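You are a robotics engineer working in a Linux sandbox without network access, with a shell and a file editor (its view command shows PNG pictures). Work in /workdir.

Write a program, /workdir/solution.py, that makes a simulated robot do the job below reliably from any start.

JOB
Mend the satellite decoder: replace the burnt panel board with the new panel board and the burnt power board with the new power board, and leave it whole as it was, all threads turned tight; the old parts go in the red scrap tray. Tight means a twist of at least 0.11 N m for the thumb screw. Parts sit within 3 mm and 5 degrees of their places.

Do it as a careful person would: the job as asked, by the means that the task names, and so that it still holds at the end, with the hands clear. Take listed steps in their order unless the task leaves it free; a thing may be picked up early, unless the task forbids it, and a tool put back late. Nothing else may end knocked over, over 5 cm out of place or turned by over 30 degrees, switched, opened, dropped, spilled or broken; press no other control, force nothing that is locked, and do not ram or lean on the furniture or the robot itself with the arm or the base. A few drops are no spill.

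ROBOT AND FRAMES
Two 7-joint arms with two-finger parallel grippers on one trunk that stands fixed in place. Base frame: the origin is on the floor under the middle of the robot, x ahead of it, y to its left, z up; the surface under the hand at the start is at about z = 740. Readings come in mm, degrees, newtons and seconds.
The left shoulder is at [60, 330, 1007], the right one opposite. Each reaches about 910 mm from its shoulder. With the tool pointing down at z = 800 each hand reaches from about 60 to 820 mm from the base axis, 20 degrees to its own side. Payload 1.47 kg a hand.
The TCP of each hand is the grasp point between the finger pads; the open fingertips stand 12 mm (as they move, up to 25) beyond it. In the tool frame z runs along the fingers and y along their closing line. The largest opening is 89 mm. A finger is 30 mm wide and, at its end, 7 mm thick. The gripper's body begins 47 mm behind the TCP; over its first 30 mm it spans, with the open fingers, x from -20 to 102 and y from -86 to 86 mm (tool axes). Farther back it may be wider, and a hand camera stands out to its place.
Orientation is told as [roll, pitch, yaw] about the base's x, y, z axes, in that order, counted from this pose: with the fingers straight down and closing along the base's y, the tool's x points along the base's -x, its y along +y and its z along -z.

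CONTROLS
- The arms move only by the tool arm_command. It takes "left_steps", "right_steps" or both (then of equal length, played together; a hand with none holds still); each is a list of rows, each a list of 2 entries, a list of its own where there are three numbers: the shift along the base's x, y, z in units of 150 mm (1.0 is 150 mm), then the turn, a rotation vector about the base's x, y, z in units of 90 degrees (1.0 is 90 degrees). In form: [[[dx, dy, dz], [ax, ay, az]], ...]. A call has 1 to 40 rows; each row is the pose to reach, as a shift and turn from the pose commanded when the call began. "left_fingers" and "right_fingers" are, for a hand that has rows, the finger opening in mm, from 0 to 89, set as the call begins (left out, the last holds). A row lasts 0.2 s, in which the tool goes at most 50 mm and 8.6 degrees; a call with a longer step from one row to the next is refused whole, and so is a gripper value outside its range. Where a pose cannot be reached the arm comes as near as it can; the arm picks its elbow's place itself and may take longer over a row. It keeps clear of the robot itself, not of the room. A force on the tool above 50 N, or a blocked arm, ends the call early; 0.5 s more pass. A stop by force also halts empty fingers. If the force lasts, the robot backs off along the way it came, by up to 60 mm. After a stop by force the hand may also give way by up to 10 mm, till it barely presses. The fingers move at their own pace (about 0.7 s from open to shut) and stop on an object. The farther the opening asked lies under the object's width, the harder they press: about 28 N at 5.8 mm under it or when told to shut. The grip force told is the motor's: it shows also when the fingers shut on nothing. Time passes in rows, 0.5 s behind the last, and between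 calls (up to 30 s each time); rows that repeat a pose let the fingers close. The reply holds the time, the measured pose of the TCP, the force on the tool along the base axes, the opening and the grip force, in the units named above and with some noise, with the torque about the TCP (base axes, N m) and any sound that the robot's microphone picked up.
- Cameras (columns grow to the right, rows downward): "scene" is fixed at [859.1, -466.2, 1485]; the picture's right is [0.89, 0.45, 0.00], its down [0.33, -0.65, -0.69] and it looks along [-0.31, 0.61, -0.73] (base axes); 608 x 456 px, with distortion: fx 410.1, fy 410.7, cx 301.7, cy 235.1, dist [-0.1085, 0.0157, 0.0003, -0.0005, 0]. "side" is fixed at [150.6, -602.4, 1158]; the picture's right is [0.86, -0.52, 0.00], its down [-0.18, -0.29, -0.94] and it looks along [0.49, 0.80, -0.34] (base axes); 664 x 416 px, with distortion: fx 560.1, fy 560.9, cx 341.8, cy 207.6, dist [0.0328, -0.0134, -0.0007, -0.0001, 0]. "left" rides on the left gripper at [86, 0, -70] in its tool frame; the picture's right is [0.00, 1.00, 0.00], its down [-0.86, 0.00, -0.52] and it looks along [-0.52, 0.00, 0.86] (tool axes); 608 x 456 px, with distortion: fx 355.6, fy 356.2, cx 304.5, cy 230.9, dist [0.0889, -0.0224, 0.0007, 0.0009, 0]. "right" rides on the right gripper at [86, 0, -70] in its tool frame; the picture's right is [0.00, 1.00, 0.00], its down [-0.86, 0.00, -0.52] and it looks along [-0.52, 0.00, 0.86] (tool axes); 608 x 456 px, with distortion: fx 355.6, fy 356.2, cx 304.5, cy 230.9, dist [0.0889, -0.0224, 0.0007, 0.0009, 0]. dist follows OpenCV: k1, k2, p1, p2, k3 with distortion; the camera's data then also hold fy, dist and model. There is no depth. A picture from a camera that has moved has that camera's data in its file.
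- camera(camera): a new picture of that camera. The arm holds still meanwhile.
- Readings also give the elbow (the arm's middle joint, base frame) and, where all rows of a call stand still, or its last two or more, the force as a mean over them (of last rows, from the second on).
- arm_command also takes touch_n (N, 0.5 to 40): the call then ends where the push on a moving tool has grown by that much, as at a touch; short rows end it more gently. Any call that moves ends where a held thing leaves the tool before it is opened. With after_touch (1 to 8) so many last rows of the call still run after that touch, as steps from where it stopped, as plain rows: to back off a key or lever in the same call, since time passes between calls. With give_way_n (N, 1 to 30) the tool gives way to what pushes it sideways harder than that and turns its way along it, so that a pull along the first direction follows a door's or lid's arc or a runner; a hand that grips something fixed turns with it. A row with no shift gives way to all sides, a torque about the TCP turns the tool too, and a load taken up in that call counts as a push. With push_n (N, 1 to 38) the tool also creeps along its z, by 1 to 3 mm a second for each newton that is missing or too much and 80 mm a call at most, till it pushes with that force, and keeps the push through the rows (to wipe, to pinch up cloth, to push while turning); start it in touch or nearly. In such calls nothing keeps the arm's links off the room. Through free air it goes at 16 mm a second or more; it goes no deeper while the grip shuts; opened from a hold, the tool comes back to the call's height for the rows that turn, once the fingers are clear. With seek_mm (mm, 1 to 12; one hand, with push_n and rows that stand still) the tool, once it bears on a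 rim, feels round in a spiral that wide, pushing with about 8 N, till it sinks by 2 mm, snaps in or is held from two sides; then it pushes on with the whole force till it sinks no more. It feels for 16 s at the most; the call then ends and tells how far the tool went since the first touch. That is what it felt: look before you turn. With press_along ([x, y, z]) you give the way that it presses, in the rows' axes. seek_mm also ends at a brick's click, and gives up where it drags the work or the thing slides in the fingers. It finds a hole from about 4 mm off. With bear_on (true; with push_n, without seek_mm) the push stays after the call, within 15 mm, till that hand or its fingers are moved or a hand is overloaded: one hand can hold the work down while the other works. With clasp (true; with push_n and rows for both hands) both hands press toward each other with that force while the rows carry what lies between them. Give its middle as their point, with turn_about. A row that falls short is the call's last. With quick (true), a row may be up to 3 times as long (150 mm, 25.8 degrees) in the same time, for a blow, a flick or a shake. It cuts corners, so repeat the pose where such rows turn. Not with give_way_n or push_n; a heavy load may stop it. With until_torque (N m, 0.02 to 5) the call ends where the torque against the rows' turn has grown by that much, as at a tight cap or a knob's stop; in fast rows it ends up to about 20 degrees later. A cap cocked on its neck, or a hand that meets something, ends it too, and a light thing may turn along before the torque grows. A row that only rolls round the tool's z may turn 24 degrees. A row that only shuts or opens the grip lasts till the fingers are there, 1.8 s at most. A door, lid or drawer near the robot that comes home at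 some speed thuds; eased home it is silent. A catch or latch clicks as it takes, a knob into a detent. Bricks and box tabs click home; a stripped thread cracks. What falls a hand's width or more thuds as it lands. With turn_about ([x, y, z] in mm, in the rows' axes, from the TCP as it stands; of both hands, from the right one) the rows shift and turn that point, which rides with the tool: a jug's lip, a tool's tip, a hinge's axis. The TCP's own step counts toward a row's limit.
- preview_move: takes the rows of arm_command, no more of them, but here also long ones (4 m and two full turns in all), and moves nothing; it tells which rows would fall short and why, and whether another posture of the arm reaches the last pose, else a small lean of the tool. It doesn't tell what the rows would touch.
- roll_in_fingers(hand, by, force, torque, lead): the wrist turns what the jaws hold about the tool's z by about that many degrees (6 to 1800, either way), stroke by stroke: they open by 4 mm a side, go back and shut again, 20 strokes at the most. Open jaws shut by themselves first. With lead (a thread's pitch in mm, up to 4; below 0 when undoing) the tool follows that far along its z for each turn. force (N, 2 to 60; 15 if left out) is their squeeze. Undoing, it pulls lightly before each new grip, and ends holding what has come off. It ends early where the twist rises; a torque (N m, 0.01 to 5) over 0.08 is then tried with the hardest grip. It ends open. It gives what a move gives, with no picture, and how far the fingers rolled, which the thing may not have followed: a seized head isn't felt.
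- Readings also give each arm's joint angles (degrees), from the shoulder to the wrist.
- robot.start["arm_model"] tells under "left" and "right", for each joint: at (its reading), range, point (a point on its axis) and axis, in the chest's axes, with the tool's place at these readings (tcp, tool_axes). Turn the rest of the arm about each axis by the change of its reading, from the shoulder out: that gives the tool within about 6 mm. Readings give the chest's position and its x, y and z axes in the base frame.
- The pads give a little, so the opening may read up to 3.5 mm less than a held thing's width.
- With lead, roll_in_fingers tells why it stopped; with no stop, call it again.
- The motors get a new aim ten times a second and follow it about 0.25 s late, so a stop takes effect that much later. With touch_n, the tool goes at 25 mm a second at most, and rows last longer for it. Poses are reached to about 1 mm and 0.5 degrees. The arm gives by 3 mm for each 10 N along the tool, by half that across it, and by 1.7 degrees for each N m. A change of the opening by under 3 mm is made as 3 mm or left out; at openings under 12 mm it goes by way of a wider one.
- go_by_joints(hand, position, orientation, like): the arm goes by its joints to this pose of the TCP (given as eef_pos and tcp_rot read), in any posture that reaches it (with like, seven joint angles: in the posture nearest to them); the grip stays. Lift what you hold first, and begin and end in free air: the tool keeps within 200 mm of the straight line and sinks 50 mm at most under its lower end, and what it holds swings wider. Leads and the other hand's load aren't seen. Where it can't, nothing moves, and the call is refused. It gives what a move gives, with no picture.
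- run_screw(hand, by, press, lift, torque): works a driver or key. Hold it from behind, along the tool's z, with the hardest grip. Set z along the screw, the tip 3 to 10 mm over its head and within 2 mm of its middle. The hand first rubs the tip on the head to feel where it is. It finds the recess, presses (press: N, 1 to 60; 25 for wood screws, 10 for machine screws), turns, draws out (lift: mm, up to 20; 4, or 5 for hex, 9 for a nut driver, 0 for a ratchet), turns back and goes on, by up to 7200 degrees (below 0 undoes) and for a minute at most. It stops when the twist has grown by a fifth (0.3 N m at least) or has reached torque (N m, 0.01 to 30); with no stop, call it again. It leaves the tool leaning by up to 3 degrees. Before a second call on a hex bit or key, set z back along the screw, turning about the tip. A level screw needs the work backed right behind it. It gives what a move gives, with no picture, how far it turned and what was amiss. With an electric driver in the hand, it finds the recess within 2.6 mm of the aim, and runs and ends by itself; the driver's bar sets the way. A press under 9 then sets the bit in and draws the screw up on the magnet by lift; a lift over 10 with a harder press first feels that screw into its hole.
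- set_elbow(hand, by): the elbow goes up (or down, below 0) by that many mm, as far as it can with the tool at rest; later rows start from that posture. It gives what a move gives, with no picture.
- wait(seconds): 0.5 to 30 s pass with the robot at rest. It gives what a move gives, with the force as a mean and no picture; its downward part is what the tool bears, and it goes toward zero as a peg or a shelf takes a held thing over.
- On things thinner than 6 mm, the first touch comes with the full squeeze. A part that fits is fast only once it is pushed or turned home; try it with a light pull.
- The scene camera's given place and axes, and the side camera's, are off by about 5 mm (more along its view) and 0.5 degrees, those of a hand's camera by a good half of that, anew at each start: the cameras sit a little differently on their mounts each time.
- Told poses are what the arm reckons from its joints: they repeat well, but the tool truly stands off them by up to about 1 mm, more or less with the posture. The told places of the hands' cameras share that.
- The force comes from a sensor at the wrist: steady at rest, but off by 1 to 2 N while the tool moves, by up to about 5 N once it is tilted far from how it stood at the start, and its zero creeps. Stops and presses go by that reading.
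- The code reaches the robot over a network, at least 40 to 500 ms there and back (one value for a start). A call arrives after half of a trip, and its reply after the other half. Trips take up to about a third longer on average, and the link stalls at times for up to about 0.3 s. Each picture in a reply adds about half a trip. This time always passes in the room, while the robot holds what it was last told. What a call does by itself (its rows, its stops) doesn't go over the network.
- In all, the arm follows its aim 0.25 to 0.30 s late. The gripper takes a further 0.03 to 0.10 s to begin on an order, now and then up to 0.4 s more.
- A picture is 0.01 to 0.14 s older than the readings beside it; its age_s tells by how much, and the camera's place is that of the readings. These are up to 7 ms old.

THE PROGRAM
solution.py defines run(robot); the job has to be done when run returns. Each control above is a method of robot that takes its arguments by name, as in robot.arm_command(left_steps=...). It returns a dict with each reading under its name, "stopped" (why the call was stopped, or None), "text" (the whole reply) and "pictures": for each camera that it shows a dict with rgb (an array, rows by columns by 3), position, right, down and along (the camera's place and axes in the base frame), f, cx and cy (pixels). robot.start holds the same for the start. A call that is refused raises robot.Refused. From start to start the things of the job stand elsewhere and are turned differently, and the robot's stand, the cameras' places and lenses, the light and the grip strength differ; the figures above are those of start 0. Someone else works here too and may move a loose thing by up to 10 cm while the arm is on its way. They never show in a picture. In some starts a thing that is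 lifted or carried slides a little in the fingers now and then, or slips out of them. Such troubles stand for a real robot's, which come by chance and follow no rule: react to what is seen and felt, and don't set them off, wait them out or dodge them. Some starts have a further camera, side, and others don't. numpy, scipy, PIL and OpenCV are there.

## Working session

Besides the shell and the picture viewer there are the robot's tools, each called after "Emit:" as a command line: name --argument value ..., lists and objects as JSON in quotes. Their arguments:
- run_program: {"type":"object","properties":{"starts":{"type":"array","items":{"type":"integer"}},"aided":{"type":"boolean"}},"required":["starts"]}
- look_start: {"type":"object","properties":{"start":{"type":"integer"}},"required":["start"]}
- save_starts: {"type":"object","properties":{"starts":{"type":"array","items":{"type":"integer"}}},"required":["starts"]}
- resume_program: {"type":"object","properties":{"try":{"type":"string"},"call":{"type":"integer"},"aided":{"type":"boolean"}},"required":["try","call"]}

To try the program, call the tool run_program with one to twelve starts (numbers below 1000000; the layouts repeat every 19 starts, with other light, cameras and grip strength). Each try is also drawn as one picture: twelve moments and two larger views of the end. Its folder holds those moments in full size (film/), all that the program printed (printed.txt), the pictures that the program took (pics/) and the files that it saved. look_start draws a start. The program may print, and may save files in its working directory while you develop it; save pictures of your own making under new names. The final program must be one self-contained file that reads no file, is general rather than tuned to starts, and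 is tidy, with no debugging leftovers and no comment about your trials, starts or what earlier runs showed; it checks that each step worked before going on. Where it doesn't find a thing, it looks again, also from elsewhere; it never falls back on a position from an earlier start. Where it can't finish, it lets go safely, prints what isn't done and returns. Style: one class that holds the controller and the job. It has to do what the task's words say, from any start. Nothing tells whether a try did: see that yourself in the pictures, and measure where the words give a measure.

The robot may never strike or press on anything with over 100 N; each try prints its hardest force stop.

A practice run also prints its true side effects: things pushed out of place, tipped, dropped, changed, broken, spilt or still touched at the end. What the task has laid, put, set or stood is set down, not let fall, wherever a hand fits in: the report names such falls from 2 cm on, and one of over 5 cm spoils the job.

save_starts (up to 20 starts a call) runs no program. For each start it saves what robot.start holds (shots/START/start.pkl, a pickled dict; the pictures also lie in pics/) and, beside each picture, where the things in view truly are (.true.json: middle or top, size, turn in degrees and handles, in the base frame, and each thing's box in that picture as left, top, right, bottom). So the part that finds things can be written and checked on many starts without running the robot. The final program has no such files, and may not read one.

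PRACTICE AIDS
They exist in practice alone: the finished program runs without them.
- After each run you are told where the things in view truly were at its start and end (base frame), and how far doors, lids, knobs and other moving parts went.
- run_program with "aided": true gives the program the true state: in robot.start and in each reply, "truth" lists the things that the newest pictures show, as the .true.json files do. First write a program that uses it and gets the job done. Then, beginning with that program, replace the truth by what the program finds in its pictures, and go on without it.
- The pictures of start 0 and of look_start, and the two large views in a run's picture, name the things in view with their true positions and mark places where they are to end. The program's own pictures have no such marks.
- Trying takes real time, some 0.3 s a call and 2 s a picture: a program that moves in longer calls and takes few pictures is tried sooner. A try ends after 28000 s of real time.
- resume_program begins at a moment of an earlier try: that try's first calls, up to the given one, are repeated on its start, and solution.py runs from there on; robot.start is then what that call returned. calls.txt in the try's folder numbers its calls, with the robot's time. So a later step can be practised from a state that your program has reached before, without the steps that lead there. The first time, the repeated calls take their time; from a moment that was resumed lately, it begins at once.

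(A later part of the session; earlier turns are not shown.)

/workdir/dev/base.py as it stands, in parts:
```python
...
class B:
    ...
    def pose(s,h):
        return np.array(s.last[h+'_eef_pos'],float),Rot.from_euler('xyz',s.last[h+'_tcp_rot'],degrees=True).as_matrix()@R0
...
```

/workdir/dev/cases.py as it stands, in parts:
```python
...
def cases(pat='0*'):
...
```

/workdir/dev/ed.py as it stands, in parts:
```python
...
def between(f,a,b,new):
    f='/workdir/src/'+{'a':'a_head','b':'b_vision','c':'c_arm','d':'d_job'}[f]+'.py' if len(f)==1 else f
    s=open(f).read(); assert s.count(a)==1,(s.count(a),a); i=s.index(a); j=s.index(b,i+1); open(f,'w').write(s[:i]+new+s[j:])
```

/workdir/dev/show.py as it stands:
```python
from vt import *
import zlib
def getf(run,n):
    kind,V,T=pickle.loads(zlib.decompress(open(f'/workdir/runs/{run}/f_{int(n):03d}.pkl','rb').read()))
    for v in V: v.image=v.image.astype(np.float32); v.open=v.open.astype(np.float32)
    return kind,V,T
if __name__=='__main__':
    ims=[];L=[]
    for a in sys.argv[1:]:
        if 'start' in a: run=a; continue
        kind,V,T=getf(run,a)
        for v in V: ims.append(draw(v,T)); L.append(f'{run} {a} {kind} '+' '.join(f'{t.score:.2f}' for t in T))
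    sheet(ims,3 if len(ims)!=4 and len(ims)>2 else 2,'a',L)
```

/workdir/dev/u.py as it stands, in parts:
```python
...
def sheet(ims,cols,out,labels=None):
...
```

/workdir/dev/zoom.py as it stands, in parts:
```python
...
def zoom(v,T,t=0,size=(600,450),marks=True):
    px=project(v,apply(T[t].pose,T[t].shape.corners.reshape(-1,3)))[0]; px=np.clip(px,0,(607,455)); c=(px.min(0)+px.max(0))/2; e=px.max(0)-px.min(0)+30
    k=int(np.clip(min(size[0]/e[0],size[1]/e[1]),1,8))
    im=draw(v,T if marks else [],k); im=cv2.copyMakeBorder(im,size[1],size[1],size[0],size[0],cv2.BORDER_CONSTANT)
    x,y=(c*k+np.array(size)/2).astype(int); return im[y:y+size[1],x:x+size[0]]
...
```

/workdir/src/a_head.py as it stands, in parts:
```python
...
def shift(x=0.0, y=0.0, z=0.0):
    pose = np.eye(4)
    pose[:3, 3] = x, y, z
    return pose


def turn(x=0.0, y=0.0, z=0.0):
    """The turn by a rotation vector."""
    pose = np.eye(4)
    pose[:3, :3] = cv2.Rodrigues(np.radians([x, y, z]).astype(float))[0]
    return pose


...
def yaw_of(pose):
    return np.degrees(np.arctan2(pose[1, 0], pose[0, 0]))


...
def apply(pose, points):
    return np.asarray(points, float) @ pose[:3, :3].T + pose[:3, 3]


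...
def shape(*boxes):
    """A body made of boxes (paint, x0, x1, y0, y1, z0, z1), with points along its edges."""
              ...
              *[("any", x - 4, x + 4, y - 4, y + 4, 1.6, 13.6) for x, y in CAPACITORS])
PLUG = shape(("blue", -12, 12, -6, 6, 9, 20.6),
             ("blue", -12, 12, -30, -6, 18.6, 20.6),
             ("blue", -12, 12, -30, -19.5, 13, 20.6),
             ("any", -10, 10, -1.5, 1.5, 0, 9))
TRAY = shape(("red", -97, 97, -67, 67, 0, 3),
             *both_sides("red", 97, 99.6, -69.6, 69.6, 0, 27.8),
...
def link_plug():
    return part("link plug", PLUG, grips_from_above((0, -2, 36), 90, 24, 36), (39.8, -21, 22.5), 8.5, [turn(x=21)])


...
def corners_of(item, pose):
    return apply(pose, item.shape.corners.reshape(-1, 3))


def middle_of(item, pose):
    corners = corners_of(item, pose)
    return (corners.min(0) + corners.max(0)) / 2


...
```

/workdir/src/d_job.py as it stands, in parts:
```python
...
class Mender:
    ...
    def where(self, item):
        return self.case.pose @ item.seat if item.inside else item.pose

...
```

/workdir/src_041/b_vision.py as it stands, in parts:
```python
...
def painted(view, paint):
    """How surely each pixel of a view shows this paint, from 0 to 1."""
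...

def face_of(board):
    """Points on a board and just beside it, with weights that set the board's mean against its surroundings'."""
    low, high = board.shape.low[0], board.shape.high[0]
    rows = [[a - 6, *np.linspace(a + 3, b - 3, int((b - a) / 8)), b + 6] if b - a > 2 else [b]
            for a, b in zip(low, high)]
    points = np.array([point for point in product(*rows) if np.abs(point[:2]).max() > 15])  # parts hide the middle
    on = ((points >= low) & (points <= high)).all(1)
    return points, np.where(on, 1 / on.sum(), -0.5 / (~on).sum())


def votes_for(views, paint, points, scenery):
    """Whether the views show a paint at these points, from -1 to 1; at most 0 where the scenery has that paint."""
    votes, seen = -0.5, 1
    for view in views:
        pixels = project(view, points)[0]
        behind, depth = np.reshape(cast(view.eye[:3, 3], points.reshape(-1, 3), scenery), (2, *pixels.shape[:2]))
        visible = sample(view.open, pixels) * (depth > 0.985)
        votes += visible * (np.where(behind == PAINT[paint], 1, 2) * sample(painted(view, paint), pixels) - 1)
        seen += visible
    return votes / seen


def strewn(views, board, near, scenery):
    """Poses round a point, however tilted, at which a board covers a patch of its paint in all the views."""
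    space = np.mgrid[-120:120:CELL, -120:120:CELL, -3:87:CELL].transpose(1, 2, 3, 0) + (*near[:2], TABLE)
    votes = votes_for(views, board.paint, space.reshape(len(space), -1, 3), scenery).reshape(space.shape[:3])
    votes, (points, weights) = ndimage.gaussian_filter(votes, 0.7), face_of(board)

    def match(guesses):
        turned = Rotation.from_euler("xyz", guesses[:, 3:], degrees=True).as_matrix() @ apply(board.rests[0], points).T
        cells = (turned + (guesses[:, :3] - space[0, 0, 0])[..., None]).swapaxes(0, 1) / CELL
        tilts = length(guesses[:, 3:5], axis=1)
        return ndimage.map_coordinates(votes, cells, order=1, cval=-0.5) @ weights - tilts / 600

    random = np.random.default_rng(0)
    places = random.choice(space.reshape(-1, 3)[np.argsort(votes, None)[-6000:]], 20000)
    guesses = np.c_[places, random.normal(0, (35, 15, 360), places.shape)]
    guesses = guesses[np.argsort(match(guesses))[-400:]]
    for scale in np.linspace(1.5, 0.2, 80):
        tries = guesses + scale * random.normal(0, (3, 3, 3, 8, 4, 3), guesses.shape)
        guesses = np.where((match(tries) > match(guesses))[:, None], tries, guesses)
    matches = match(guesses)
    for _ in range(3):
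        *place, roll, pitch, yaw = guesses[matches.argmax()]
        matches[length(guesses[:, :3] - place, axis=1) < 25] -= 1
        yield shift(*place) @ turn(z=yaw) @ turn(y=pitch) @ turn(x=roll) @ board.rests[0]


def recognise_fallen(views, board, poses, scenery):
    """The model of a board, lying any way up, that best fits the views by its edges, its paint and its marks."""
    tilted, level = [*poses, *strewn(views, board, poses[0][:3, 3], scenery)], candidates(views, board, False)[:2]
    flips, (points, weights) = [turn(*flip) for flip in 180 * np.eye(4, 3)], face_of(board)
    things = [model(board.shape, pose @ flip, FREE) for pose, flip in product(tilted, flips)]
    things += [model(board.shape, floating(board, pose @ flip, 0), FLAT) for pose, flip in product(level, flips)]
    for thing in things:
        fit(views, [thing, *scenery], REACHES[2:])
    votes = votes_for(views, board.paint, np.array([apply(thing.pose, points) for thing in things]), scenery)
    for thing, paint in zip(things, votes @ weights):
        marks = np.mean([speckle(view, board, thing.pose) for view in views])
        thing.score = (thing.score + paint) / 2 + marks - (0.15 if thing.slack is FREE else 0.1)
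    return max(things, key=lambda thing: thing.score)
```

```bash
cd /workdir && W=130 dev/lg 046_start82 310 400 'swing|look>|fit confirm|scrap tray|rise|clear_hands' | head -70
```

```text
 recognise new panel board 3 5s 1.17 0.41 [372.2 117.9 742.7] yaw -76.2 tilt [-84.2 0.1]
316 t771 pick>move l 361.4 129.8 812.2 | 6 -1 -76 F -0.2 1.2 -0.3 Tz -0.02 w 21.6 0 q 3 146 
317 t774 pick>feel l 366.4 130.0 768.9 | 6 -1 -77 F 0.2 1.4 0.6 Tz -0.02 w 21.6 0 q 2 148 TOUCH
 T new power board [(422, 126, 752, 31, 0)]
318 t776 take_hold>set_fingers l 366.4 130.0 769.0 | 6 -1 -77 F 0.3 1.3 0.6 Tz -0.01 w 14.1 16 q 2 148 
319 t777 carry>move l 366.3 129.8 826.0 | 6 -1 -77 F 0.2 0.6 -0.3 Tz -0.01 w 14.1 16 q 3 144 
 T new panel board [(372, 118, 803, -76, 84)]
320 t782 hand_over>carry l 421.5 193.7 801.9 | 45 0 -150 F -0.1 1.0 -0.1 Tz -0.04 w 14.1 16 q 24 93 
 T new panel board [(420, 173, 785, -149, 45)]
 T decoder leaflet [(867, 88, 873, -92, 0)]
321 t783 hand_over>set_fingers r 471.8 -391.8 1106.9 | 0 18 -45 F 0.1 -0.2 -0.1 Tz 0.0 w 24.0 0 q -1 -148 
 T new panel board [(420, 173, 785, -150, 45)]
 T link plug [(491, -261, 745, -88, 21)]
 T burnt panel board [(620, -239, 748, -90, 90)]
 fit hand_over 0.98 [420.1 171.6 783.7] yaw -149.5 tilt [-44.6 0.6] moved [-0.4 -1.2 0.1] [0.3 0.1 0.9]
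325 t793 hand_over>move r 404.1 118.6 820.8 | 45 0 30 F 0.2 -0.2 -0.2 Tz 0.02 w 24.0 0 q 5 145 
 T new panel board [(419, 173, 785, -150, 45)]
326 t795 hand_over>feel r 397.6 131.4 807.2 | 45 -1 31 F 0.2 -0.1 0.3 Tz 0.01 w 24.0 0 q 6 143 
 T new panel board [(420, 173, 785, -150, 45)]
327 t796 hand_over>set_fingers r 397.7 131.1 806.7 | 45 -1 30 F 0.7 -0.8 0.2 Tz -0.1 w 2.4 25 q 6 143 
 T new panel board [(419, 173, 786, -150, 44)]
328 t798 hand_over>set_fingers l 421.0 193.0 802.8 | 45 0 -150 F -0.9 2.8 0.1 Tz -0.03 w 21.9 0 q 24 92 
 T new panel board [(420, 173, 786, -150, 44)]
329 t799 hand_over>move l 392.8 242.3 858.3 | 45 0 -150 F -0.2 1.2 0.1 Tz -0.05 w 22.5 0 q 19 115 
 T new panel board [(419, 174, 786, -149, 44)]
 T new panel board [(419, 173, 787, -149, 44)]
 T new panel board [(419, 173, 787, -149, 45)]
332 t811 carry_along>carry r 335.9 62.1 814.0 | 0 0 89 F 0.1 -0.4 -0.2 Tz 0.0 w 2.4 24 q -3 145 
 T new panel board [(333, 102, 781, -91, 0)]
333 t816 carry_along>carry r 334.9 -107.6 813.1 | 0 0 89 F 0.0 -0.4 -0.2 Tz 0.0 w 2.4 25 q -9 131 
 T new panel board [(332, -68, 780, -91, 0)]
334 t819 line_up>carry r 403.4 -108.1 843.6 | 0 0 90 F -0.1 -0.4 -0.3 Tz 0.0 w 2.4 25 q -12 123 
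 T new panel board [(400, -68, 811, -91, 0)]
 fit measure 1.00 [403.3 -68. 811.1] yaw -90.8 tilt [0.2 0.4] moved [ 0.1 -0.5 0.8] [ 0. 0.1 -0.3]
 fit measure 0.93 [450. -68. 740.2] yaw -90.6 tilt [0. 0.] moved [-0.7 0. 0.2] [ 0. 0. -0.]
 rel [ 0.5 -46.7 70.9] yaw -0.3 tilt [0.2 0.4]
339 t828 seat>move r 404.6 -108.0 823.9 | 0 0 90 F -0.3 -0.2 -0.4 Tz -0.01 w 2.4 24 q -11 122 
 T new panel board [(401, -68, 791, -90, 0)]
 fit measure 0.96 [403.9 -68.4 791.5] yaw -90.1 tilt [-0.4 0. ] moved [ 0.2 -0.1 0.3] [0. 0. 0.3]
 fit measure 0.91 [449.8 -67.9 740.4] yaw -90.4 tilt [0. 0.] moved [-0. -0.1 0.2] [0. 0. 0.2]
 rel [ 0.7 -46. 51.1] yaw 0.3 tilt [-0.4 -0. ]
342 t831 seat>lower r 404.4 -106.3 815.1 | 0 0 89 F -0.1 -0.4 0.0 Tz 0.0 w 2.4 24 q -11 123 TOUCH
 T new panel board [(401, -66, 782, -91, 0)]
343 t833 seat>move r 404.0 -106.8 828.8 | 0 0 90 F -0.2 -0.3 -0.5 Tz 0.0 w 2.4 25 q -11 123 
 T new panel board [(401, -67, 796, -91, 0)]
344 t834 seat>move r 404.1 -107.5 823.0 | 0 0 89 F -0.1 -0.3 -0.3 Tz 0.0 w 2.4 24 q -11 123 
 T new panel board [(401, -68, 790, -91, 0)]
 fit measure 1.00 [403.8 -67.9 790.8] yaw -90.5 tilt [ 0.1 -0. ] moved [ 0. -0.2 0.3] [-0. 0. 0.1]
 fit measure 0.91 [449.7 -67.9 740.5] yaw -90.4 tilt [0. 0.] moved [-0.1 -0.1 0.2] [-0. 0. 0.]
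 rel [ 0.3 -46. 50.3] yaw -0.1 tilt [ 0.1 -0.1]
347 t838 seat>lower r 404.7 -106.8 813.4 | 0 0 90 F -0.1 -0.3 -0.2 Tz 0.0 w 2.4 24 q -11 122 TOUCH
 T new panel board [(402, -67, 781, -90, 1)]
348 t839 seat>move r 404.0 -106.9 828.4 | 0 0 90 F 0.0 -0.5 -0.4 Tz 0.01 w 2.4 25 q -11 122 
 T new panel board [(401, -66, 796, -90, 1)]
349 t840 seat>move r 404.2 -107.1 823.1 | 0 0 90 F -0.4 -0.2 -0.2 Tz 0.01 w 2.4 24 q -11 123 
 T new panel board [(401, -67, 790, -90, 1)]
 T new panel board [(401, -67, 791, -90, 1)]
 fit measure 0.97 [403.4 -67.4 790.9] yaw -89.9 tilt [-0.3 -0.2] moved [-0.1 -0.1 -0.1] [-0. -0.2 0.4]
 fit measure 0.91 [449.7 -67.9 740.5] yaw -90.3 tilt [-0. 0.] moved [ 0.1 -0.1 0. ] [-0. 0. 0.]
 rel [ -0.3 -46.3 50.3] yaw 0.4 tilt [-0.3 -0.3]
352 t845 seat>lower r 404.8 -108.1 798.0 | 0 0 90 F -0.6 -0.2 0.4 Tz 0.01 w 2.4 24 q -10 122 TOUCH
 T new panel board [(401, -68, 765, -90, 1)]
353 t846 let_go>set_fingers r 404.7 -108.8 797.9 | 0 0 89 F -0.2 -0.1 -0.3 Tz 0.0 w 12.9 0 q -11 122 
 T new panel board [(400, -68, 765, -90, 3)]
 fit measure 1.00 [402.3 -67.9 767.1] yaw -90.2 tilt [ 0. -0.1] moved [ 0.3 -1.4 0.8] [ 0.1 -0.1 0.1]
 fit measure 0.95 [450. -67.7 740.7] yaw -90.4 tilt [0. 0.1] moved [-0.2 0.3 0.2] [ 0. 0. -0.1]
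 rel [ 0.5 -47.7 26.4] yaw 0.2 tilt [ 0. -0.1]
```

```bash
cd /workdir && python build.py dev drop=burnt_power:3,new_power:3,link_plug:1 last=11 seed=7
```

```text
(no output)
```

Emit:
run_program --starts '[85,86,87,88,89,90,91,92]' --aided true

```text
start 85: the program ran to its end; ended at 1469 s after 781 calls; force stops 0; side effects: none; picture: runs/047_start85/film.png
truly, at the start (base frame, mm): decoder base middle [515.0, -5.0, 763.0], turned -76.0 degrees; new power board middle [507.0, 449.0, 752.0], turned 38.0 degrees; new panel board middle [444.0, 244.0, 745.0], turned -25.0 degrees; vented cover middle [515.0, -5.0, 774.0], turned -76.0 degrees; thumb screw middle [547.0, 103.0, 789.0], turned -76.0 degrees; thumb screw middle [594.0, -87.0, 789.0], turned -76.0 degrees; red scrap tray top [650.0, -310.0, 744.0], turned -90.0 degrees; scrap tray middle [650.0, -310.0, 754.0], turned -90.0 degrees
truly, at the end (base frame, mm): decoder base middle [452.0, -21.0, 763.0], turned -90.0 degrees; new power board middle [507.0, 449.0, 752.0], turned 38.0 degrees; new panel board middle [401.0, -20.0, 765.0], turned -90.0 degrees; vented cover middle [627.0, -20.0, 764.0], turned -89.0 degrees; link plug middle [444.0, -257.0, 752.0], turned 79.0 degrees; thumb screw middle [682.0, 79.0, 779.0], turned -51.0 degrees; thumb screw middle [684.0, -117.0, 779.0], turned -48.0 degrees; burnt panel board middle [649.0, -292.0, 748.0], turned -89.0 degrees; burnt power board middle [468.0, 35.0, 766.0], turned -90.0 degrees; red scrap tray top [650.0, -310.0, 744.0], turned -90.0 degrees; scrap tray middle [650.0, -310.0, 754.0], turned -90.0 degrees
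Not done: put the link plug back; put the burnt power board in the tray; fit the new power board
clock 1469.2 calls 781

start 86: the program ran to its end; ended at 1267 s after 693 calls; force stops 0; side effects: none; picture: runs/047_start86/film.png
truly, at the start (base frame, mm): decoder base middle [604.0, 33.0, 763.0], turned -49.0 degrees; new power board middle [450.0, 481.0, 752.0], turned 42.0 degrees; new panel board middle [419.0, 274.0, 744.0], turned 156.0 degrees; vented cover middle [604.0, 33.0, 774.0], turned -49.0 degrees; thumb screw middle [583.0, 144.0, 789.0], turned -49.0 degrees; thumb screw middle [711.0, -4.0, 789.0], turned -49.0 degrees; red scrap tray top [700.0, -260.0, 744.0], turned -90.0 degrees; scrap tray middle [700.0, -260.0, 754.0], turned -90.0 degrees
truly, at the end (base frame, mm): decoder base middle [451.0, -20.0, 763.0], turned -90.0 degrees; new power board middle [450.0, 481.0, 752.0], turned 42.0 degrees; new panel board middle [400.0, -20.0, 765.0], turned -90.0 degrees; vented cover middle [626.0, -20.0, 764.0], turned -90.0 degrees; link plug middle [440.0, -162.0, 752.0], turned -21.0 degrees; thumb screw middle [683.0, 78.0, 779.0], turned -54.0 degrees; thumb screw middle [681.0, -118.0, 779.0], turned -48.0 degrees; burnt panel board middle [654.0, -240.0, 748.0], turned -92.0 degrees; burnt power board middle [468.0, 36.0, 766.0], turned -90.0 degrees; red scrap tray top [700.0, -260.0, 744.0], turned -90.0 degrees; control board middle [440.0, -645.0, 756.0], turned -90.0 degrees; scrap tray middle [700.0, -260.0, 754.0], turned -90.0 degrees
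Not done: put the link plug back; put the burnt power board in the tray; fit the new power board
clock 1266.9 calls 693

start 87: the program ran to its end; ended at 625 s after 292 calls; force stops 0; side effects: none; picture: runs/047_start87/film.png
truly, at the start (base frame, mm): decoder base middle [567.0, 87.0, 763.0], turned -63.0 degrees; new power board middle [471.0, 303.0, 752.0], turned 156.0 degrees; new panel board middle [627.0, 281.0, 744.0], turned 9.0 degrees; vented cover middle [567.0, 87.0, 774.0], turned -63.0 degrees; thumb screw middle [574.0, 200.0, 789.0], turned -63.0 degrees; thumb screw middle [662.0, 25.0, 789.0], turned -63.0 degrees; red scrap tray top [700.0, -210.0, 744.0], turned -90.0 degrees; scrap tray middle [700.0, -210.0, 754.0], turned -90.0 degrees; decoder leaflet middle [892.0, 104.0, 873.0], turned -92.0 degrees
truly, at the end (base frame, mm): decoder base middle [452.0, 16.0, 763.0], turned -89.0 degrees; new power board middle [469.0, 71.0, 766.0], turned -89.0 degrees; new panel board middle [402.0, 16.0, 765.0], turned -89.0 degrees; vented cover middle [627.0, 16.0, 764.0], turned -90.0 degrees; link plug middle [418.0, -24.0, 773.0], turned -90.0 degrees; thumb screw middle [683.0, 115.0, 779.0], turned -52.0 degrees; thumb screw middle [684.0, -80.0, 779.0], turned -48.0 degrees; burnt panel board middle [656.0, -191.0, 748.0], turned -93.0 degrees; burnt power board middle [730.0, -190.0, 756.0], turned 90.0 degrees; red scrap tray top [700.0, -210.0, 744.0], turned -90.0 degrees; scrap tray middle [700.0, -210.0, 754.0], turned -90.0 degrees; decoder leaflet middle [892.0, 104.0, 873.0], turned -92.0 degrees
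The decoder is mended.
clock 624.3 calls 292

start 88: the program ran to its end; ended at 556 s after 246 calls; force stops 0; side effects: sat panel old is still touched; picture: runs/047_start88/film.png
truly, at the start (base frame, mm): decoder base middle [656.0, 67.0, 763.0], turned -81.0 degrees; new power board middle [724.0, 311.0, 752.0], turned -109.0 degrees; new panel board middle [630.0, 521.0, 744.0], turned 80.0 degrees; vented cover middle [657.0, 67.0, 774.0], turned -81.0 degrees; thumb screw middle [698.0, 173.0, 789.0], turned -81.0 degrees; thumb screw middle [728.0, -21.0, 789.0], turned -81.0 degrees; red scrap tray top [700.0, -210.0, 744.0], turned -90.0 degrees; scrap tray middle [700.0, -210.0, 754.0], turned -90.0 degrees
truly, at the end (base frame, mm): decoder base middle [451.0, 15.0, 763.0], turned -90.0 degrees; new power board middle [724.0, 311.0, 752.0], turned -109.0 degrees; new panel board middle [630.0, 521.0, 744.0], turned 80.0 degrees; vented cover middle [627.0, 17.0, 764.0], turned -89.0 degrees; link plug middle [403.0, -21.0, 770.0], turned -90.0 degrees; thumb screw middle [682.0, 117.0, 779.0], turned -50.0 degrees; thumb screw middle [686.0, -79.0, 779.0], turned -48.0 degrees; burnt panel board middle [400.0, 15.0, 765.0], turned -90.0 degrees; burnt power board middle [466.0, 71.0, 766.0], turned -90.0 degrees; red scrap tray top [700.0, -210.0, 744.0], turned -90.0 degrees; scrap tray middle [700.0, -210.0, 754.0], turned -90.0 degrees
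^^^^^^^^^^^^^^^^^^^^^^^^^^^^^^^^^^^^^^^^^^^^^^^^^^^^^^^^^^^^^^^^^^^^^^^^^^
ValueError: min() iterable argument is empty

clock 555.8 calls 246

start 89: the program ran to its end; ended at 677 s after 308 calls; force stops 0; side effects: none; picture: runs/047_start89/film.png
truly, at the start (base frame, mm): decoder base middle [563.0, 54.0, 763.0], turned -135.0 degrees; new power board middle [641.0, 292.0, 752.0], turned -7.0 degrees; new panel board middle [591.0, 509.0, 744.0], turned -121.0 degrees; vented cover middle [563.0, 54.0, 774.0], turned -135.0 degrees; thumb screw middle [673.0, 84.0, 789.0], turned -135.0 degrees; thumb screw middle [535.0, -56.0, 789.0], turned -135.0 degrees; red scrap tray top [650.0, -210.0, 744.0], turned -90.0 degrees; scrap tray middle [650.0, -210.0, 754.0], turned -90.0 degrees
truly, at the end (base frame, mm): decoder base middle [452.0, 16.0, 763.0], turned -90.0 degrees; new power board middle [469.0, 70.0, 766.0], turned -90.0 degrees; new panel board middle [401.0, 15.0, 765.0], turned -90.0 degrees; vented cover middle [627.0, 17.0, 764.0], turned -89.0 degrees; link plug middle [418.0, -24.0, 773.0], turned -90.0 degrees; thumb screw middle [682.0, 117.0, 779.0], turned -51.0 degrees; thumb screw middle [684.0, -79.0, 779.0], turned -52.0 degrees; burnt panel board middle [604.0, -233.0, 748.0], turned -87.0 degrees; burnt power board middle [654.0, -161.0, 756.0], turned 3.0 degrees; red scrap tray top [650.0, -210.0, 744.0], turned -90.0 degrees; scrap tray middle [650.0, -210.0, 754.0], turned -90.0 degrees; decoder leaflet middle [839.0, 141.0, 873.0], turned -84.0 degrees
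The decoder is mended.
clock 676.8 calls 308

start 90: the program ran to its end; ended at 1670 s after 912 calls; force stops 0; side effects: none; picture: runs/047_start90/film.png
truly, at the start (base frame, mm): decoder base middle [575.0, 34.0, 763.0], turned -76.0 degrees; new power board middle [506.0, 463.0, 752.0], turned 149.0 degrees; new panel board middle [366.0, 250.0, 744.0], turned 64.0 degrees; vented cover middle [576.0, 34.0, 774.0], turned -76.0 degrees; thumb screw middle [607.0, 143.0, 789.0], turned -76.0 degrees; thumb screw middle [655.0, -47.0, 789.0], turned -76.0 degrees; red scrap tray top [650.0, -260.0, 744.0], turned -90.0 degrees; scrap tray middle [650.0, -260.0, 754.0], turned -90.0 degrees; decoder leaflet middle [818.0, 126.0, 873.0], turned -91.0 degrees
truly, at the end (base frame, mm): decoder base middle [451.0, -20.0, 763.0], turned -90.0 degrees; new power board middle [506.0, 463.0, 752.0], turned 149.0 degrees; new panel board middle [400.0, -19.0, 765.0], turned -90.0 degrees; vented cover middle [626.0, -21.0, 764.0], turned -90.0 degrees; link plug middle [390.0, -260.0, 750.0], turned 89.0 degrees; thumb screw middle [684.0, 77.0, 779.0], turned -52.0 degrees; thumb screw middle [683.0, -119.0, 779.0], turned -49.0 degrees; burnt panel board middle [599.0, -281.0, 748.0], turned -91.0 degrees; burnt power board middle [467.0, 36.0, 766.0], turned -90.0 degrees; red scrap tray top [650.0, -260.0, 744.0], turned -90.0 degrees; scrap tray middle [650.0, -260.0, 754.0], turned -90.0 degrees; control board middle [390.0, -645.0, 756.0], turned -90.0 degrees
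Not done: put the link plug back; put the burnt power board in the tray; fit the new power board
clock 1670.4 calls 912

start 91: the program ran to its end; ended at 740 s after 330 calls; force stops 0; side effects: none; picture: runs/047_start91/film.png
truly, at the start (base frame, mm): decoder base middle [588.0, 8.0, 763.0], turned -85.0 degrees; new power board middle [644.0, 185.0, 752.0], turned 11.0 degrees; new panel board middle [493.0, 323.0, 748.0], turned -170.0 degrees; vented cover middle [589.0, 9.0, 774.0], turned -85.0 degrees; thumb screw middle [638.0, 111.0, 789.0], turned -85.0 degrees; thumb screw middle [654.0, -85.0, 789.0], turned -85.0 degrees; red scrap tray top [650.0, -260.0, 744.0], turned -90.0 degrees; scrap tray middle [650.0, -260.0, 754.0], turned -90.0 degrees
truly, at the end (base frame, mm): decoder base middle [451.0, -19.0, 763.0], turned -90.0 degrees; new power board middle [467.0, 35.0, 766.0], turned -90.0 degrees; new panel board middle [400.0, -20.0, 765.0], turned -90.0 degrees; vented cover middle [626.0, -17.0, 764.0], turned -90.0 degrees; link plug middle [416.0, -59.0, 773.0], turned -89.0 degrees; thumb screw middle [681.0, 80.0, 779.0], turned -52.0 degrees; thumb screw middle [683.0, -115.0, 779.0], turned -49.0 degrees; burnt panel board middle [649.0, -240.0, 750.0], turned -88.0 degrees; burnt power board middle [618.0, -307.0, 759.0], turned -88.0 degrees; red scrap tray top [650.0, -260.0, 744.0], turned -90.0 degrees; scrap tray middle [650.0, -260.0, 754.0], turned -90.0 degrees; decoder leaflet middle [855.0, 141.0, 873.0], turned -91.0 degrees
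The decoder is mended.
clock 739.2 calls 330

start 92: the program ran to its end; ended at 690 s after 301 calls; force stops 0; side effects: none; picture: runs/047_start92/film.png
truly, at the start (base frame, mm): decoder base middle [627.0, 30.0, 763.0], turned -75.0 degrees; new power board middle [650.0, 356.0, 752.0], turned 173.0 degrees; new panel board middle [604.0, 240.0, 744.0], turned 137.0 degrees; vented cover middle [628.0, 30.0, 774.0], turned -75.0 degrees; thumb screw middle [657.0, 139.0, 789.0], turned -75.0 degrees; thumb screw middle [709.0, -50.0, 789.0], turned -75.0 degrees; red scrap tray top [650.0, -260.0, 744.0], turned -90.0 degrees; scrap tray middle [650.0, -260.0, 754.0], turned -90.0 degrees
truly, at the end (base frame, mm): decoder base middle [452.0, -20.0, 763.0], turned -91.0 degrees; new power board middle [470.0, 34.0, 766.0], turned -91.0 degrees; new panel board middle [401.0, -20.0, 765.0], turned -91.0 degrees; vented cover middle [628.0, -21.0, 764.0], turned -90.0 degrees; link plug middle [417.0, -60.0, 773.0], turned -90.0 degrees; thumb screw middle [685.0, 76.0, 779.0], turned -50.0 degrees; thumb screw middle [684.0, -119.0, 779.0], turned -50.0 degrees; burnt panel board middle [604.0, -243.0, 748.0], turned -90.0 degrees; burnt power board middle [650.0, -280.0, 756.0], turned -89.0 degrees; red scrap tray top [650.0, -260.0, 744.0], turned -90.0 degrees; scrap tray middle [650.0, -260.0, 754.0], turned -90.0 degrees; decoder leaflet middle [855.0, 135.0, 873.0], turned -93.0 degrees
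The decoder is mended.
clock 688.8 calls 301
```

```bash
cd /workdir; python dev/rep.py 047
```

```text
047_start85 Not done: put the link | 
     113 DROP link plug (201 -47 z10 y117 t180) 
     148 SLIP stopped in row 4 (right hand): the held thing left the tool; the commanded pose is now the measured one ? 
     201 SLIP new panel board (-141 -123 z4 y13 t90) 
     218 SLIP stopped in row 5 (left hand): the held thing left the tool; the commanded pose is now the measured one ? 233 BLOCK NP; 347 link plug does not go in; 382 link plug is not where it should be; 449 link plug does not go in; 514 link plug does not go in; 549 link plug is not where it should be; 616 link plug does not go in; 621 right NOHOLD link plug; 624 link plug MOVED; 656 link plug UNSEEN; 685 link plug UNSEEN; 714 link plug UNSEEN; 745 link plug UNSEEN; 778 link plug UNSEEN;
047_start86 Not done: put the link | 153 fingers have run into NP; 
     215 SLIP link plug (142 -11 z12 y69 t90) 260 link plug UNSEEN; 303 link plug UNSEEN; 346 link plug UNSEEN; 389 link plug UNSEEN; 432 link plug UNSEEN; 475 link plug UNSEEN; 518 link plug UNSEEN; 561 link plug UNSEEN; 604 link plug UNSEEN; 647 link plug UNSEEN; 690 link plug UNSEEN;
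047_start87 The decoder is mended. | 
     113 DROP link plug (203 -1 z5 y2 t21) 
     260 DROP new power board (-184 17 z12 y1 t0)
047_start88 ^^^^^^^^^^^^^^^^^^^^^^ | 
     113 DROP link plug (36 -47 z30 y0 t46) 134 BLOCK link plug; 152 BLOCK link plug; 170 BLOCK link plug; 188 BLOCK link plug; 206 BLOCK link plug; 228 BLOCK link plug; 246 min() iterable argument is empty; CRASH
047_start89 The decoder is mended. | 
     185 DROP link plug (221 -59 z5 y-53 t21) 
     235 DROP burnt power board (-18 14 z29 y1 t11) 
     278 DROP new power board (-74 21 z29 y5 t17)
047_start90 Not done: put the link | 
     113 DROP link plug (139 20 z10 y100 t180) 250 link plug does not go in; 315 link plug does not go in; 382 link plug does not go in; 449 link plug does not go in; 467 right NOHOLD link plug; 543 link plug does not go in; 608 link plug does not go in; 673 link plug does not go in; 738 link plug does not go in; 774 row 1 steps farther than a row can; nothing moved; 839 link plug does not go in; 904 link plug does not go in;
047_start91 The decoder is mended. | 
     113 DROP link plug (183 -12 z5 y-3 t21) 
     144 SLIP burnt panel board (89 -132 z4 y4 t90) 
     251 DROP burnt power board (-47 16 z27 y-3 t12) 
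     293 DROP new power board (-188 66 z12 y31 t0)
047_start92 The decoder is mended. | 
     184 DROP link plug (175 -17 z5 y8 t21) 
     246 DROP new power board (-251 87 z12 y-26 t0) 
     269 DROP new power board (-183 15 z12 y0 t0)
```

```bash
cd /workdir && for r in 85 86 88 90; do grep -n "recognise link" runs/047_start$r/log.txt | head -3 | cut -c1-150; ls runs/047_start$r/f_{1[12],2[12]}* | sed 's/.*f_//; s/.pkl//' | tr '\n' ' '; echo; done;  W=140 dev/lg 047_start86 145 155 'swing|look>|scrap tray|rise|clear_hands';  W=140 dev/lg 047_start86 210 216 'swing|look>|scrap tray|rise|clear_hands'
```

```text
215:   recognise link plug 3 3s 0.77 0.00 [ 409.  -234.2  727.2] yaw -152.8 tilt [ 1.4 -4.8]
218:   recognise link plug 1 0s 0.78 0.00 [ 410.2 -233.   727.2] yaw -150.6 tilt [ 1.4 -4.8]
478:   recognise link plug 1 0s 0.76 0.00 [ 495.5 -237.7  740.5] yaw -91.1 tilt [21. -0.]
120 126 128 212 214 229 
351:   recognise link plug 1 0s 0.97 0.00 [ 489.9 -238.4  740.5] yaw -90.0 tilt [21.  0.]
378:   recognise link plug 3 2s 0.48 0.00 [ 420.7 -146.3  746.4] yaw 94.8 tilt [  9.6 -23.7]
391:   recognise link plug 1 0s 0.17 0.00 [ 676.8 -327.3  768.5] yaw 58.7 tilt [21. -0.]
116 118 210 226 
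231:   recognise link plug 3 3s 0.96 0.00 [405.9 -22.7 753.6] yaw -88.1 tilt [-44.6  -1.3]
266:   recognise link plug 3 3s 0.95 0.00 [405.5 -21.8 753.5] yaw -89.5 tilt [-44.1  -0.1]
297:   recognise link plug 3 2s 0.95 0.00 [406.1 -21.6 753.9] yaw -89.4 tilt [-42.9   0.1]
120 126 128 214 220 222 
219:   recognise link plug 3 3s 0.85 0.00 [ 471.7 -176.1  734.2] yaw -171.6 tilt [15.2 -5.7]
340:   recognise link plug 1 1s 0.74 0.00 [ 496.1 -236.3  740.5] yaw -88.7 tilt [21. -0.]
478:   recognise link plug 1 0s 0.84 0.00 [ 404.8 -257.   740.5] yaw -91.2 tilt [21. -0.]
120 126 128 211 218 225 
 T new panel board [(419, 274, 869, 156, 90)]
 T new panel board [(418, 165, 893, -33, 45)]
147 t346 carry>move l 387.0 203.8 789.7 | -45 0 -30 F 0.7 0.1 -0.1 Tz -0.04 w 28.1 16 q 0 118 
 T new panel board [(417, 165, 772, -33, 45)]
148 t347 hand_over>set_fingers r 472.2 -392.4 1107.1 | 0 18 -45 F 0.3 0.5 0.0 Tz 0.02 w 24.3 0 q -2 -148 
 fit hand_over 1.00 [417.9 167. 773.6] yaw -33.2 tilt [44.9 2.8] moved [ 0.2 -4.2 0.2] [ 0.1 -0.2 -4.1]
152 t355 hand_over>move r 398.7 135.0 811.7 | -45 -3 147 F 0.6 0.1 -0.2 Tz 0.05 w 24.3 0 q 2 98 
153 t356 hand_over>feel r 405.5 144.1 799.7 | -45 -3 147 F 0.5 0.0 -0.1 Tz 0.05 w 24.3 0 q 3 98 TOUCH
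!!!!! 153 RuntimeError('the fingers have run into the new panel board')
===== draw the hands clear 153
 fit confirm 0.99 [ 489.7 -238.9 738.8] yaw -89.7 tilt [20.7 0.5] moved [ 0.6 -0.8 -1.5] [-0.3 0.5 0.1]
 fit confirm 1.00 [ 489.6 -238.9 738.9] yaw -89.7 tilt [20.7 0.5] moved [-0. -0. 0.1] [-0. 0. 0.1]
211 t469 pick>move r 459.4 -239.6 813.4 | 0 21 -180 F 0.3 -0.4 -0.3 Tz 0.02 w 36.5 0 q 6 39 
212 t472 pick>feel r 474.9 -239.4 772.3 | 0 21 -180 F 0.1 -0.1 -0.2 Tz 0.0 w 36.5 0 q -5 68 
213 t474 take_hold>set_fingers r 474.8 -239.4 772.2 | 0 21 -180 F 0.4 -0.1 0.1 Tz 0.0 w 23.9 28 q -5 68 
 T link plug [(474, -239, 746, -89, 20)]
214 t475 carry>move r 474.9 -240.0 799.4 | 0 21 -180 F 0.3 -0.5 -0.3 Tz 0.01 w 23.9 28 q 7 47 
 T link plug [(474, -240, 773, -89, 20)]
215 t478 line_up>carry r 451.8 -153.2 832.8 | 0 11 -180 F 0.4 -0.1 0.0 Tz -0.01 w 0.0 20 q 20 34 stopped in row 10 (right hand): the held th
 T link plug [(440, -162, 752, -21, 90)]
!!!!! 215 RuntimeError('the right hand has no proper hold of the link plug')
===== draw the hands clear 215
```

```bash
cd /workdir/dev && cat > t40.py <<'E'
from show import *
ims=[];L=[]
for run,n in (('047_start85',126),('047_start90',126),('047_start86',226),('047_start88',126)):
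    kind,V,T=getf(run,n)
    for v in V:
        m=painted(v,'blue')*v.open; lab,k=ndimage.label(m); c=ndimage.center_of_mass(lab==np.bincount(lab.ravel())[1:].argmax()+1)
        y,x=map(int,c); im=cv2.copyMakeBorder(np.clip(v.image,0,255).astype(np.uint8),50,50,50,50,cv2.BORDER_CONSTANT)[y:y+100,x:x+100]
        mm=cv2.copyMakeBorder(m,50,50,50,50,cv2.BORDER_CONSTANT)[y:y+100,x:x+100]
        ims.append(cv2.resize(im,(300,300),interpolation=cv2.INTER_CUBIC)); L.append(f'{run} {n}')
        ims.append(cv2.resize((mm[...,None]*[255,255,255]).astype(np.uint8),(300,300))); L.append('')
sheet(ims,6,'a',L)
E
python t40.py; head -c 1500 vt.py
```

```text
import sys,pickle,glob,time
exec(open('/workdir/src/a_head.py').read()+open('/workdir/src/b_vision.py').read()+open('/workdir/src/c_arm.py').read())
from u import load,sheet
np.set_printoptions(precision=2,suppress=True,linewidth=170)
MOUNT=np.eye(4); MOUNT[:3,3]=86.3,0,-70; a=np.radians(31.1); MOUNT[:3,:3]=np.c_[[0,1,0],[-np.cos(a),0,-np.sin(a)],[-np.sin(a),0,np.cos(a)]]
MR=shift(-0.77,1.02,2.73)@turn(-0.16,0.03,-0.07)
def gains_of(rgbs):
    px=np.concatenate([cv2.blur(r,(5,5))[::6,::6].reshape(-1,3) for r in rgbs]).astype(float)+1
    ok=(px[:,0]>1.15*px[:,2])&(px[:,0]<1.6*px[:,1])&(px[:,0]>.95*px[:,1])&(px.max(1)<250); px=px[ok]; px=px[px[:,1]>=np.median(px[:,1])]
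    g=np.array(PAINTS['table'][0])/np.median(px/px[:,1:2],0); return g/g[1]
def mk(p,opening,corr=np.eye(4),gains=None,slack=FIXED):
    v=view_of(p,gains_of([p['rgb']]) if gains is None else gains,corr,opening); v.slack=slack; v.tool=v.eye@inverse(corr)@inverse(CAMERA); return v
def thing(s,pose,slack=(20,20,2,.3,.3,10)): return model(s,pose,slack,pose)
def draw(v,things,k=1,reach=1):
    im=(255*(np.clip(v.image[:,:,::-1],0,255)/255)**.75*(.6+.4*v.open[...,None])).astype(np.uint8); im=cv2.resize(im,None,fx=k,fy=k,interpolation=cv2.INTER_CUBIC)
    for t in things:
        e=outline(v,t,things)
        if not len(e.points): continue
        g,_,f,_=edge_gaps(v,t.pose,e,reach); px=project(v,apply(t.pose,e.points))[0]
        for q,gg,ff in zip(px,g,f): cv2.circle(im,tuple(np.round((q+.5)*k-.5).astype(int).tolist
```

View /workdir/v/a.png

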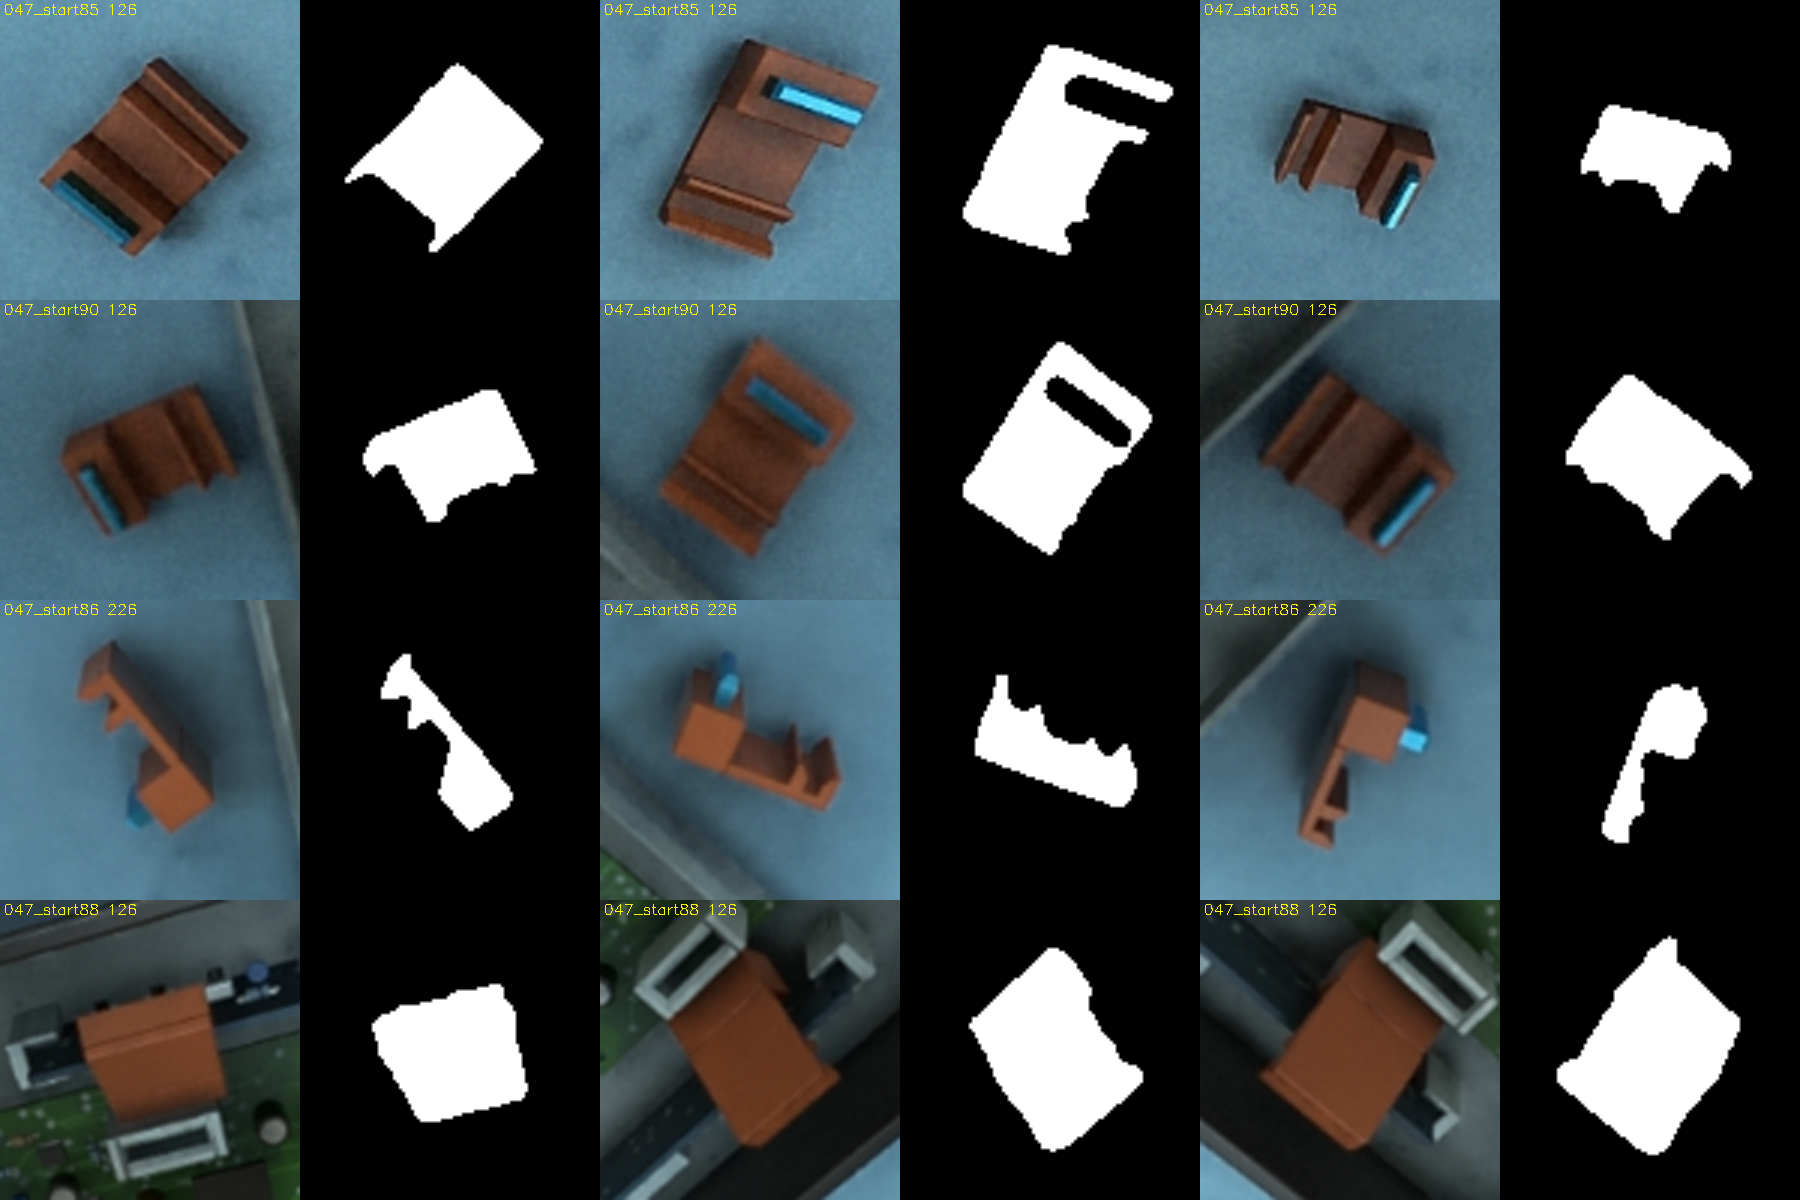

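```bash
cd /workdir && cat > /tmp/e.py <<'E'
from ed import *
between('a','PLUG = shape(','TRAY = shape','''PLUG = shape(("blue", -12, 12, -30, 6, 18.6, 20.6),
             ("blue", -12, 12, -6, 6, 9, 18.6),
             ("blue", -12, 12, -30, -28, 13, 18.6),
             ("blue", -12, 12, -22, -20, 13, 18.6),
             ("yellow", -8, 8, -1.5, 1.5, 0, 9))
''')
between('b','def face_of(','def votes_for','''def face_of(item):
    """Points on a part and just beside it, with weights that set the part's mean against its surroundings'."""
    if item.shape is PLUG:
        points = PLUG.points[PLUG.points[:, 2] > 9]
        return points + 0.1 * (points.mean(0) - points), np.full(len(points), 1.7 / len(points))
    low, high = item.shape.low[0], item.shape.high[0]
    rows = [[a - 6, *np.linspace(a + 3, b - 3, int((b - a) / 8)), b + 6] if b - a > 2 else [b]
            for a, b in zip(low, high)]
    points = np.array([point for point in product(*rows) if np.abs(point[:2]).max() > 15])  # parts hide the middle
    on = ((points >= low) & (points <= high)).all(1)
    return points, np.where(on, 1 / on.sum(), -0.5 / (~on).sum())


''')
s=open('/workdir/src/b_vision.py').read(); i=s.index('def strewn(')
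t=s[i:].replace('a board covers','a part covers').replace('of a board,','of a part,').replace('board','item')
t=t.replace('''face_of(item)

    def match''','''face_of(item)
    spread = (360, 360, 360) if item.shape is PLUG else (35, 15, 360)

    def match''').replace('tilts / 600','tilts / spread[0] / 17').replace('random.normal(0, (35, 15, 360), places.shape)','random.normal(0, spread, places.shape)')
t=t.replace('''    flips, (points, weights) = [turn(*flip) for flip in 180 * np.eye(4, 3)], face_of(item)
''','''    points, weights = face_of(item)
    flips = [shift(*points.mean(0)) @ turn(*flip) @ shift(*-points.mean(0)) for flip in 180 * np.eye(4, 3)]
''').replace('apply(item.rests[0], points).T','apply(rest, points).T').replace('@ turn(x=roll) @ item.rests[0]','@ turn(x=roll) @ rest').replace('    spread = (360','    rest = item.rests[0] @ shift(*-points.mean(0))\n    spread = (360')
open('/workdir/src/b_vision.py','w').write(s[:i]+t)
E
PYTHONPATH=$PYTHONPATH:/workdir/dev python /tmp/e.py; cd dev; cat cases.py; cat t30.py; cat t30
```

```text
import re,glob,os,pickle
N={'cover':'vented cover'}
def cases(pat='0*'):
    out=[]
    for f in sorted(glob.glob(f'/workdir/runs/{pat}/log.txt')):
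        T={};n=0;run=f.split('/')[3];L=open(f).read().split('\n')
        for l in L:
            m=re.match(r'\s+T (.*?) (\[.*)',l)
            if m: T[m[1]]=eval(m[2])
            m=re.match(r'(\d+) ',l)
            if m: n=int(m[1])
            m=re.match(r'\s+recognise (.*?) ([2-6]) \d+s (.*)',l)
            if m and m[1]!='cover' and m[1] in T and os.path.exists(f'/workdir/runs/{run}/f_{n:03d}.pkl'): out.append((run,n,m[1],T[m[1]][0],T['decoder base'][0]))
    return out
if __name__=='__main__':
    d={}
    for r,n,k,t,b in cases(): d.setdefault((r,k,tuple(round(v/8) for v in t[:3])),[t,[]])[1].append(n)
    for (r,k,_),(t,ns) in d.items(): print(r,k,t,ns)
from t29 import *
seen={}; L=[]
for r,n,k,t,b in cases():
    if len(sys.argv)>2 and not any(a in f'{r}:{n}' for a in sys.argv[2:]): continue
    key=(r,k,tuple(round(v/20) for v in t[:3])); seen[key]=seen.get(key,0)+1
    if seen[key]<=(5 if 'burnt' in k else 1): L.append((r,n,k,t))
for r,n,k,t in L[int(sys.argv[1])::2]:
    _,V,T=getf(r,n); it=ITEM[k]; S=[s for s in T[0].scenery if (area(it.shape,T[0].starts[0],110)&area(s.shape,s.pose)).any()]; t0=time.time()
    m=recognise_fallen(V,it,[T[0].starts[0],T[0].scenery[0].pose@it.seat],S)
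    print(r,n,k[:9],f'aim {length(T[0].starts[0][:2,3]-t[:2]):.0f} {m.score:.2f} reg {region(V,it,m.pose,S):.2f} sp {np.mean([speckle(v,it,m.pose) for v in V]):.2f}',err(it,m.pose,t),'FLAT'*(m.slack is FLAT),f'{time.time()-t0:.0f}s',flush=True)
export OMP_NUM_THREADS=1 OPENBLAS_NUM_THREADS=1
(python t30.py 0 "$@" > /tmp/o1 &  python t30.py 1 "$@" > /tmp/o2; wait); sort /tmp/o1 /tmp/o2
```

```bash
cd /workdir && sed -i 's/("yellow", -8, 8, -1.5, 1.5, 0, 9)/("any", -9, 9, -1.5, 1.5, 0, 9)/' src/a_head.py && cd dev && cat > t41.py <<'E'
from zoom import *
from cases import cases
it=link_plug(); seen={}; ims=[];L=[]
for r,n,k,t,b in cases(sys.argv[1]+'*'):
    if k!='link plug': continue
    key=(r,round(t[4]/20)); seen[key]=seen.get(key,0)+1
    if seen[key]>2: continue
    _,V,T=getf(r,n); t0=time.time()
    m=recognise_fallen(V,it,T[0].starts[:2],T[0].scenery)
    print(r,n,t,f'{m.score:.2f}',middle_of(it,m.pose).round(),f'yaw {yaw_of(m.pose):.0f} tilt {np.degrees(np.arccos(m.pose[2,2])):.0f} low {corners_of(it,m.pose)[:,2].min():.1f}',f'{time.time()-t0:.0f}s',flush=True)
    if seen[key]==1:
        for v in V: ims.append(zoom(v,[m,*T[0].scenery],size=(300,300))); L.append(f'{r} {n}')
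sheet(ims,6,'a',L)
E
python t41.py 047
```

```text
047_start85 126 (405.0, -222.0, 750.0, 27.0, 180) 0.56 [ 403. -219.  738.] yaw 157 tilt 120 low 718.6 18s
047_start86 226 (440.0, -162.0, 752.0, -21.0, 90) 0.48 [ 438. -157.  752.] yaw -45 tilt 89 low 740.1 17s
047_start86 243 (440.0, -162.0, 752.0, -21.0, 90) 0.52 [ 437. -163.  753.] yaw -101 tilt 97 low 739.5 17s
047_start88 126 (405.0, -22.0, 770.0, -89.0, 46) 0.84 [409. -22. 771.] yaw -88 tilt 46 low 752.4 10s
047_start88 148 (405.0, -22.0, 770.0, -89.0, 46) 0.86 [409. -22. 771.] yaw -89 tilt 44 low 752.3 10s
047_start89 196 (393.0, -205.0, 745.0, -143.0, 21) 0.66 [ 389. -205.  744.] yaw 125 tilt 129 low 723.6 17s
047_start90 126 (471.0, -160.0, 750.0, 10.0, 180) 0.56 [ 472. -156.  746.] yaw -78 tilt 109 low 725.9 17s
```

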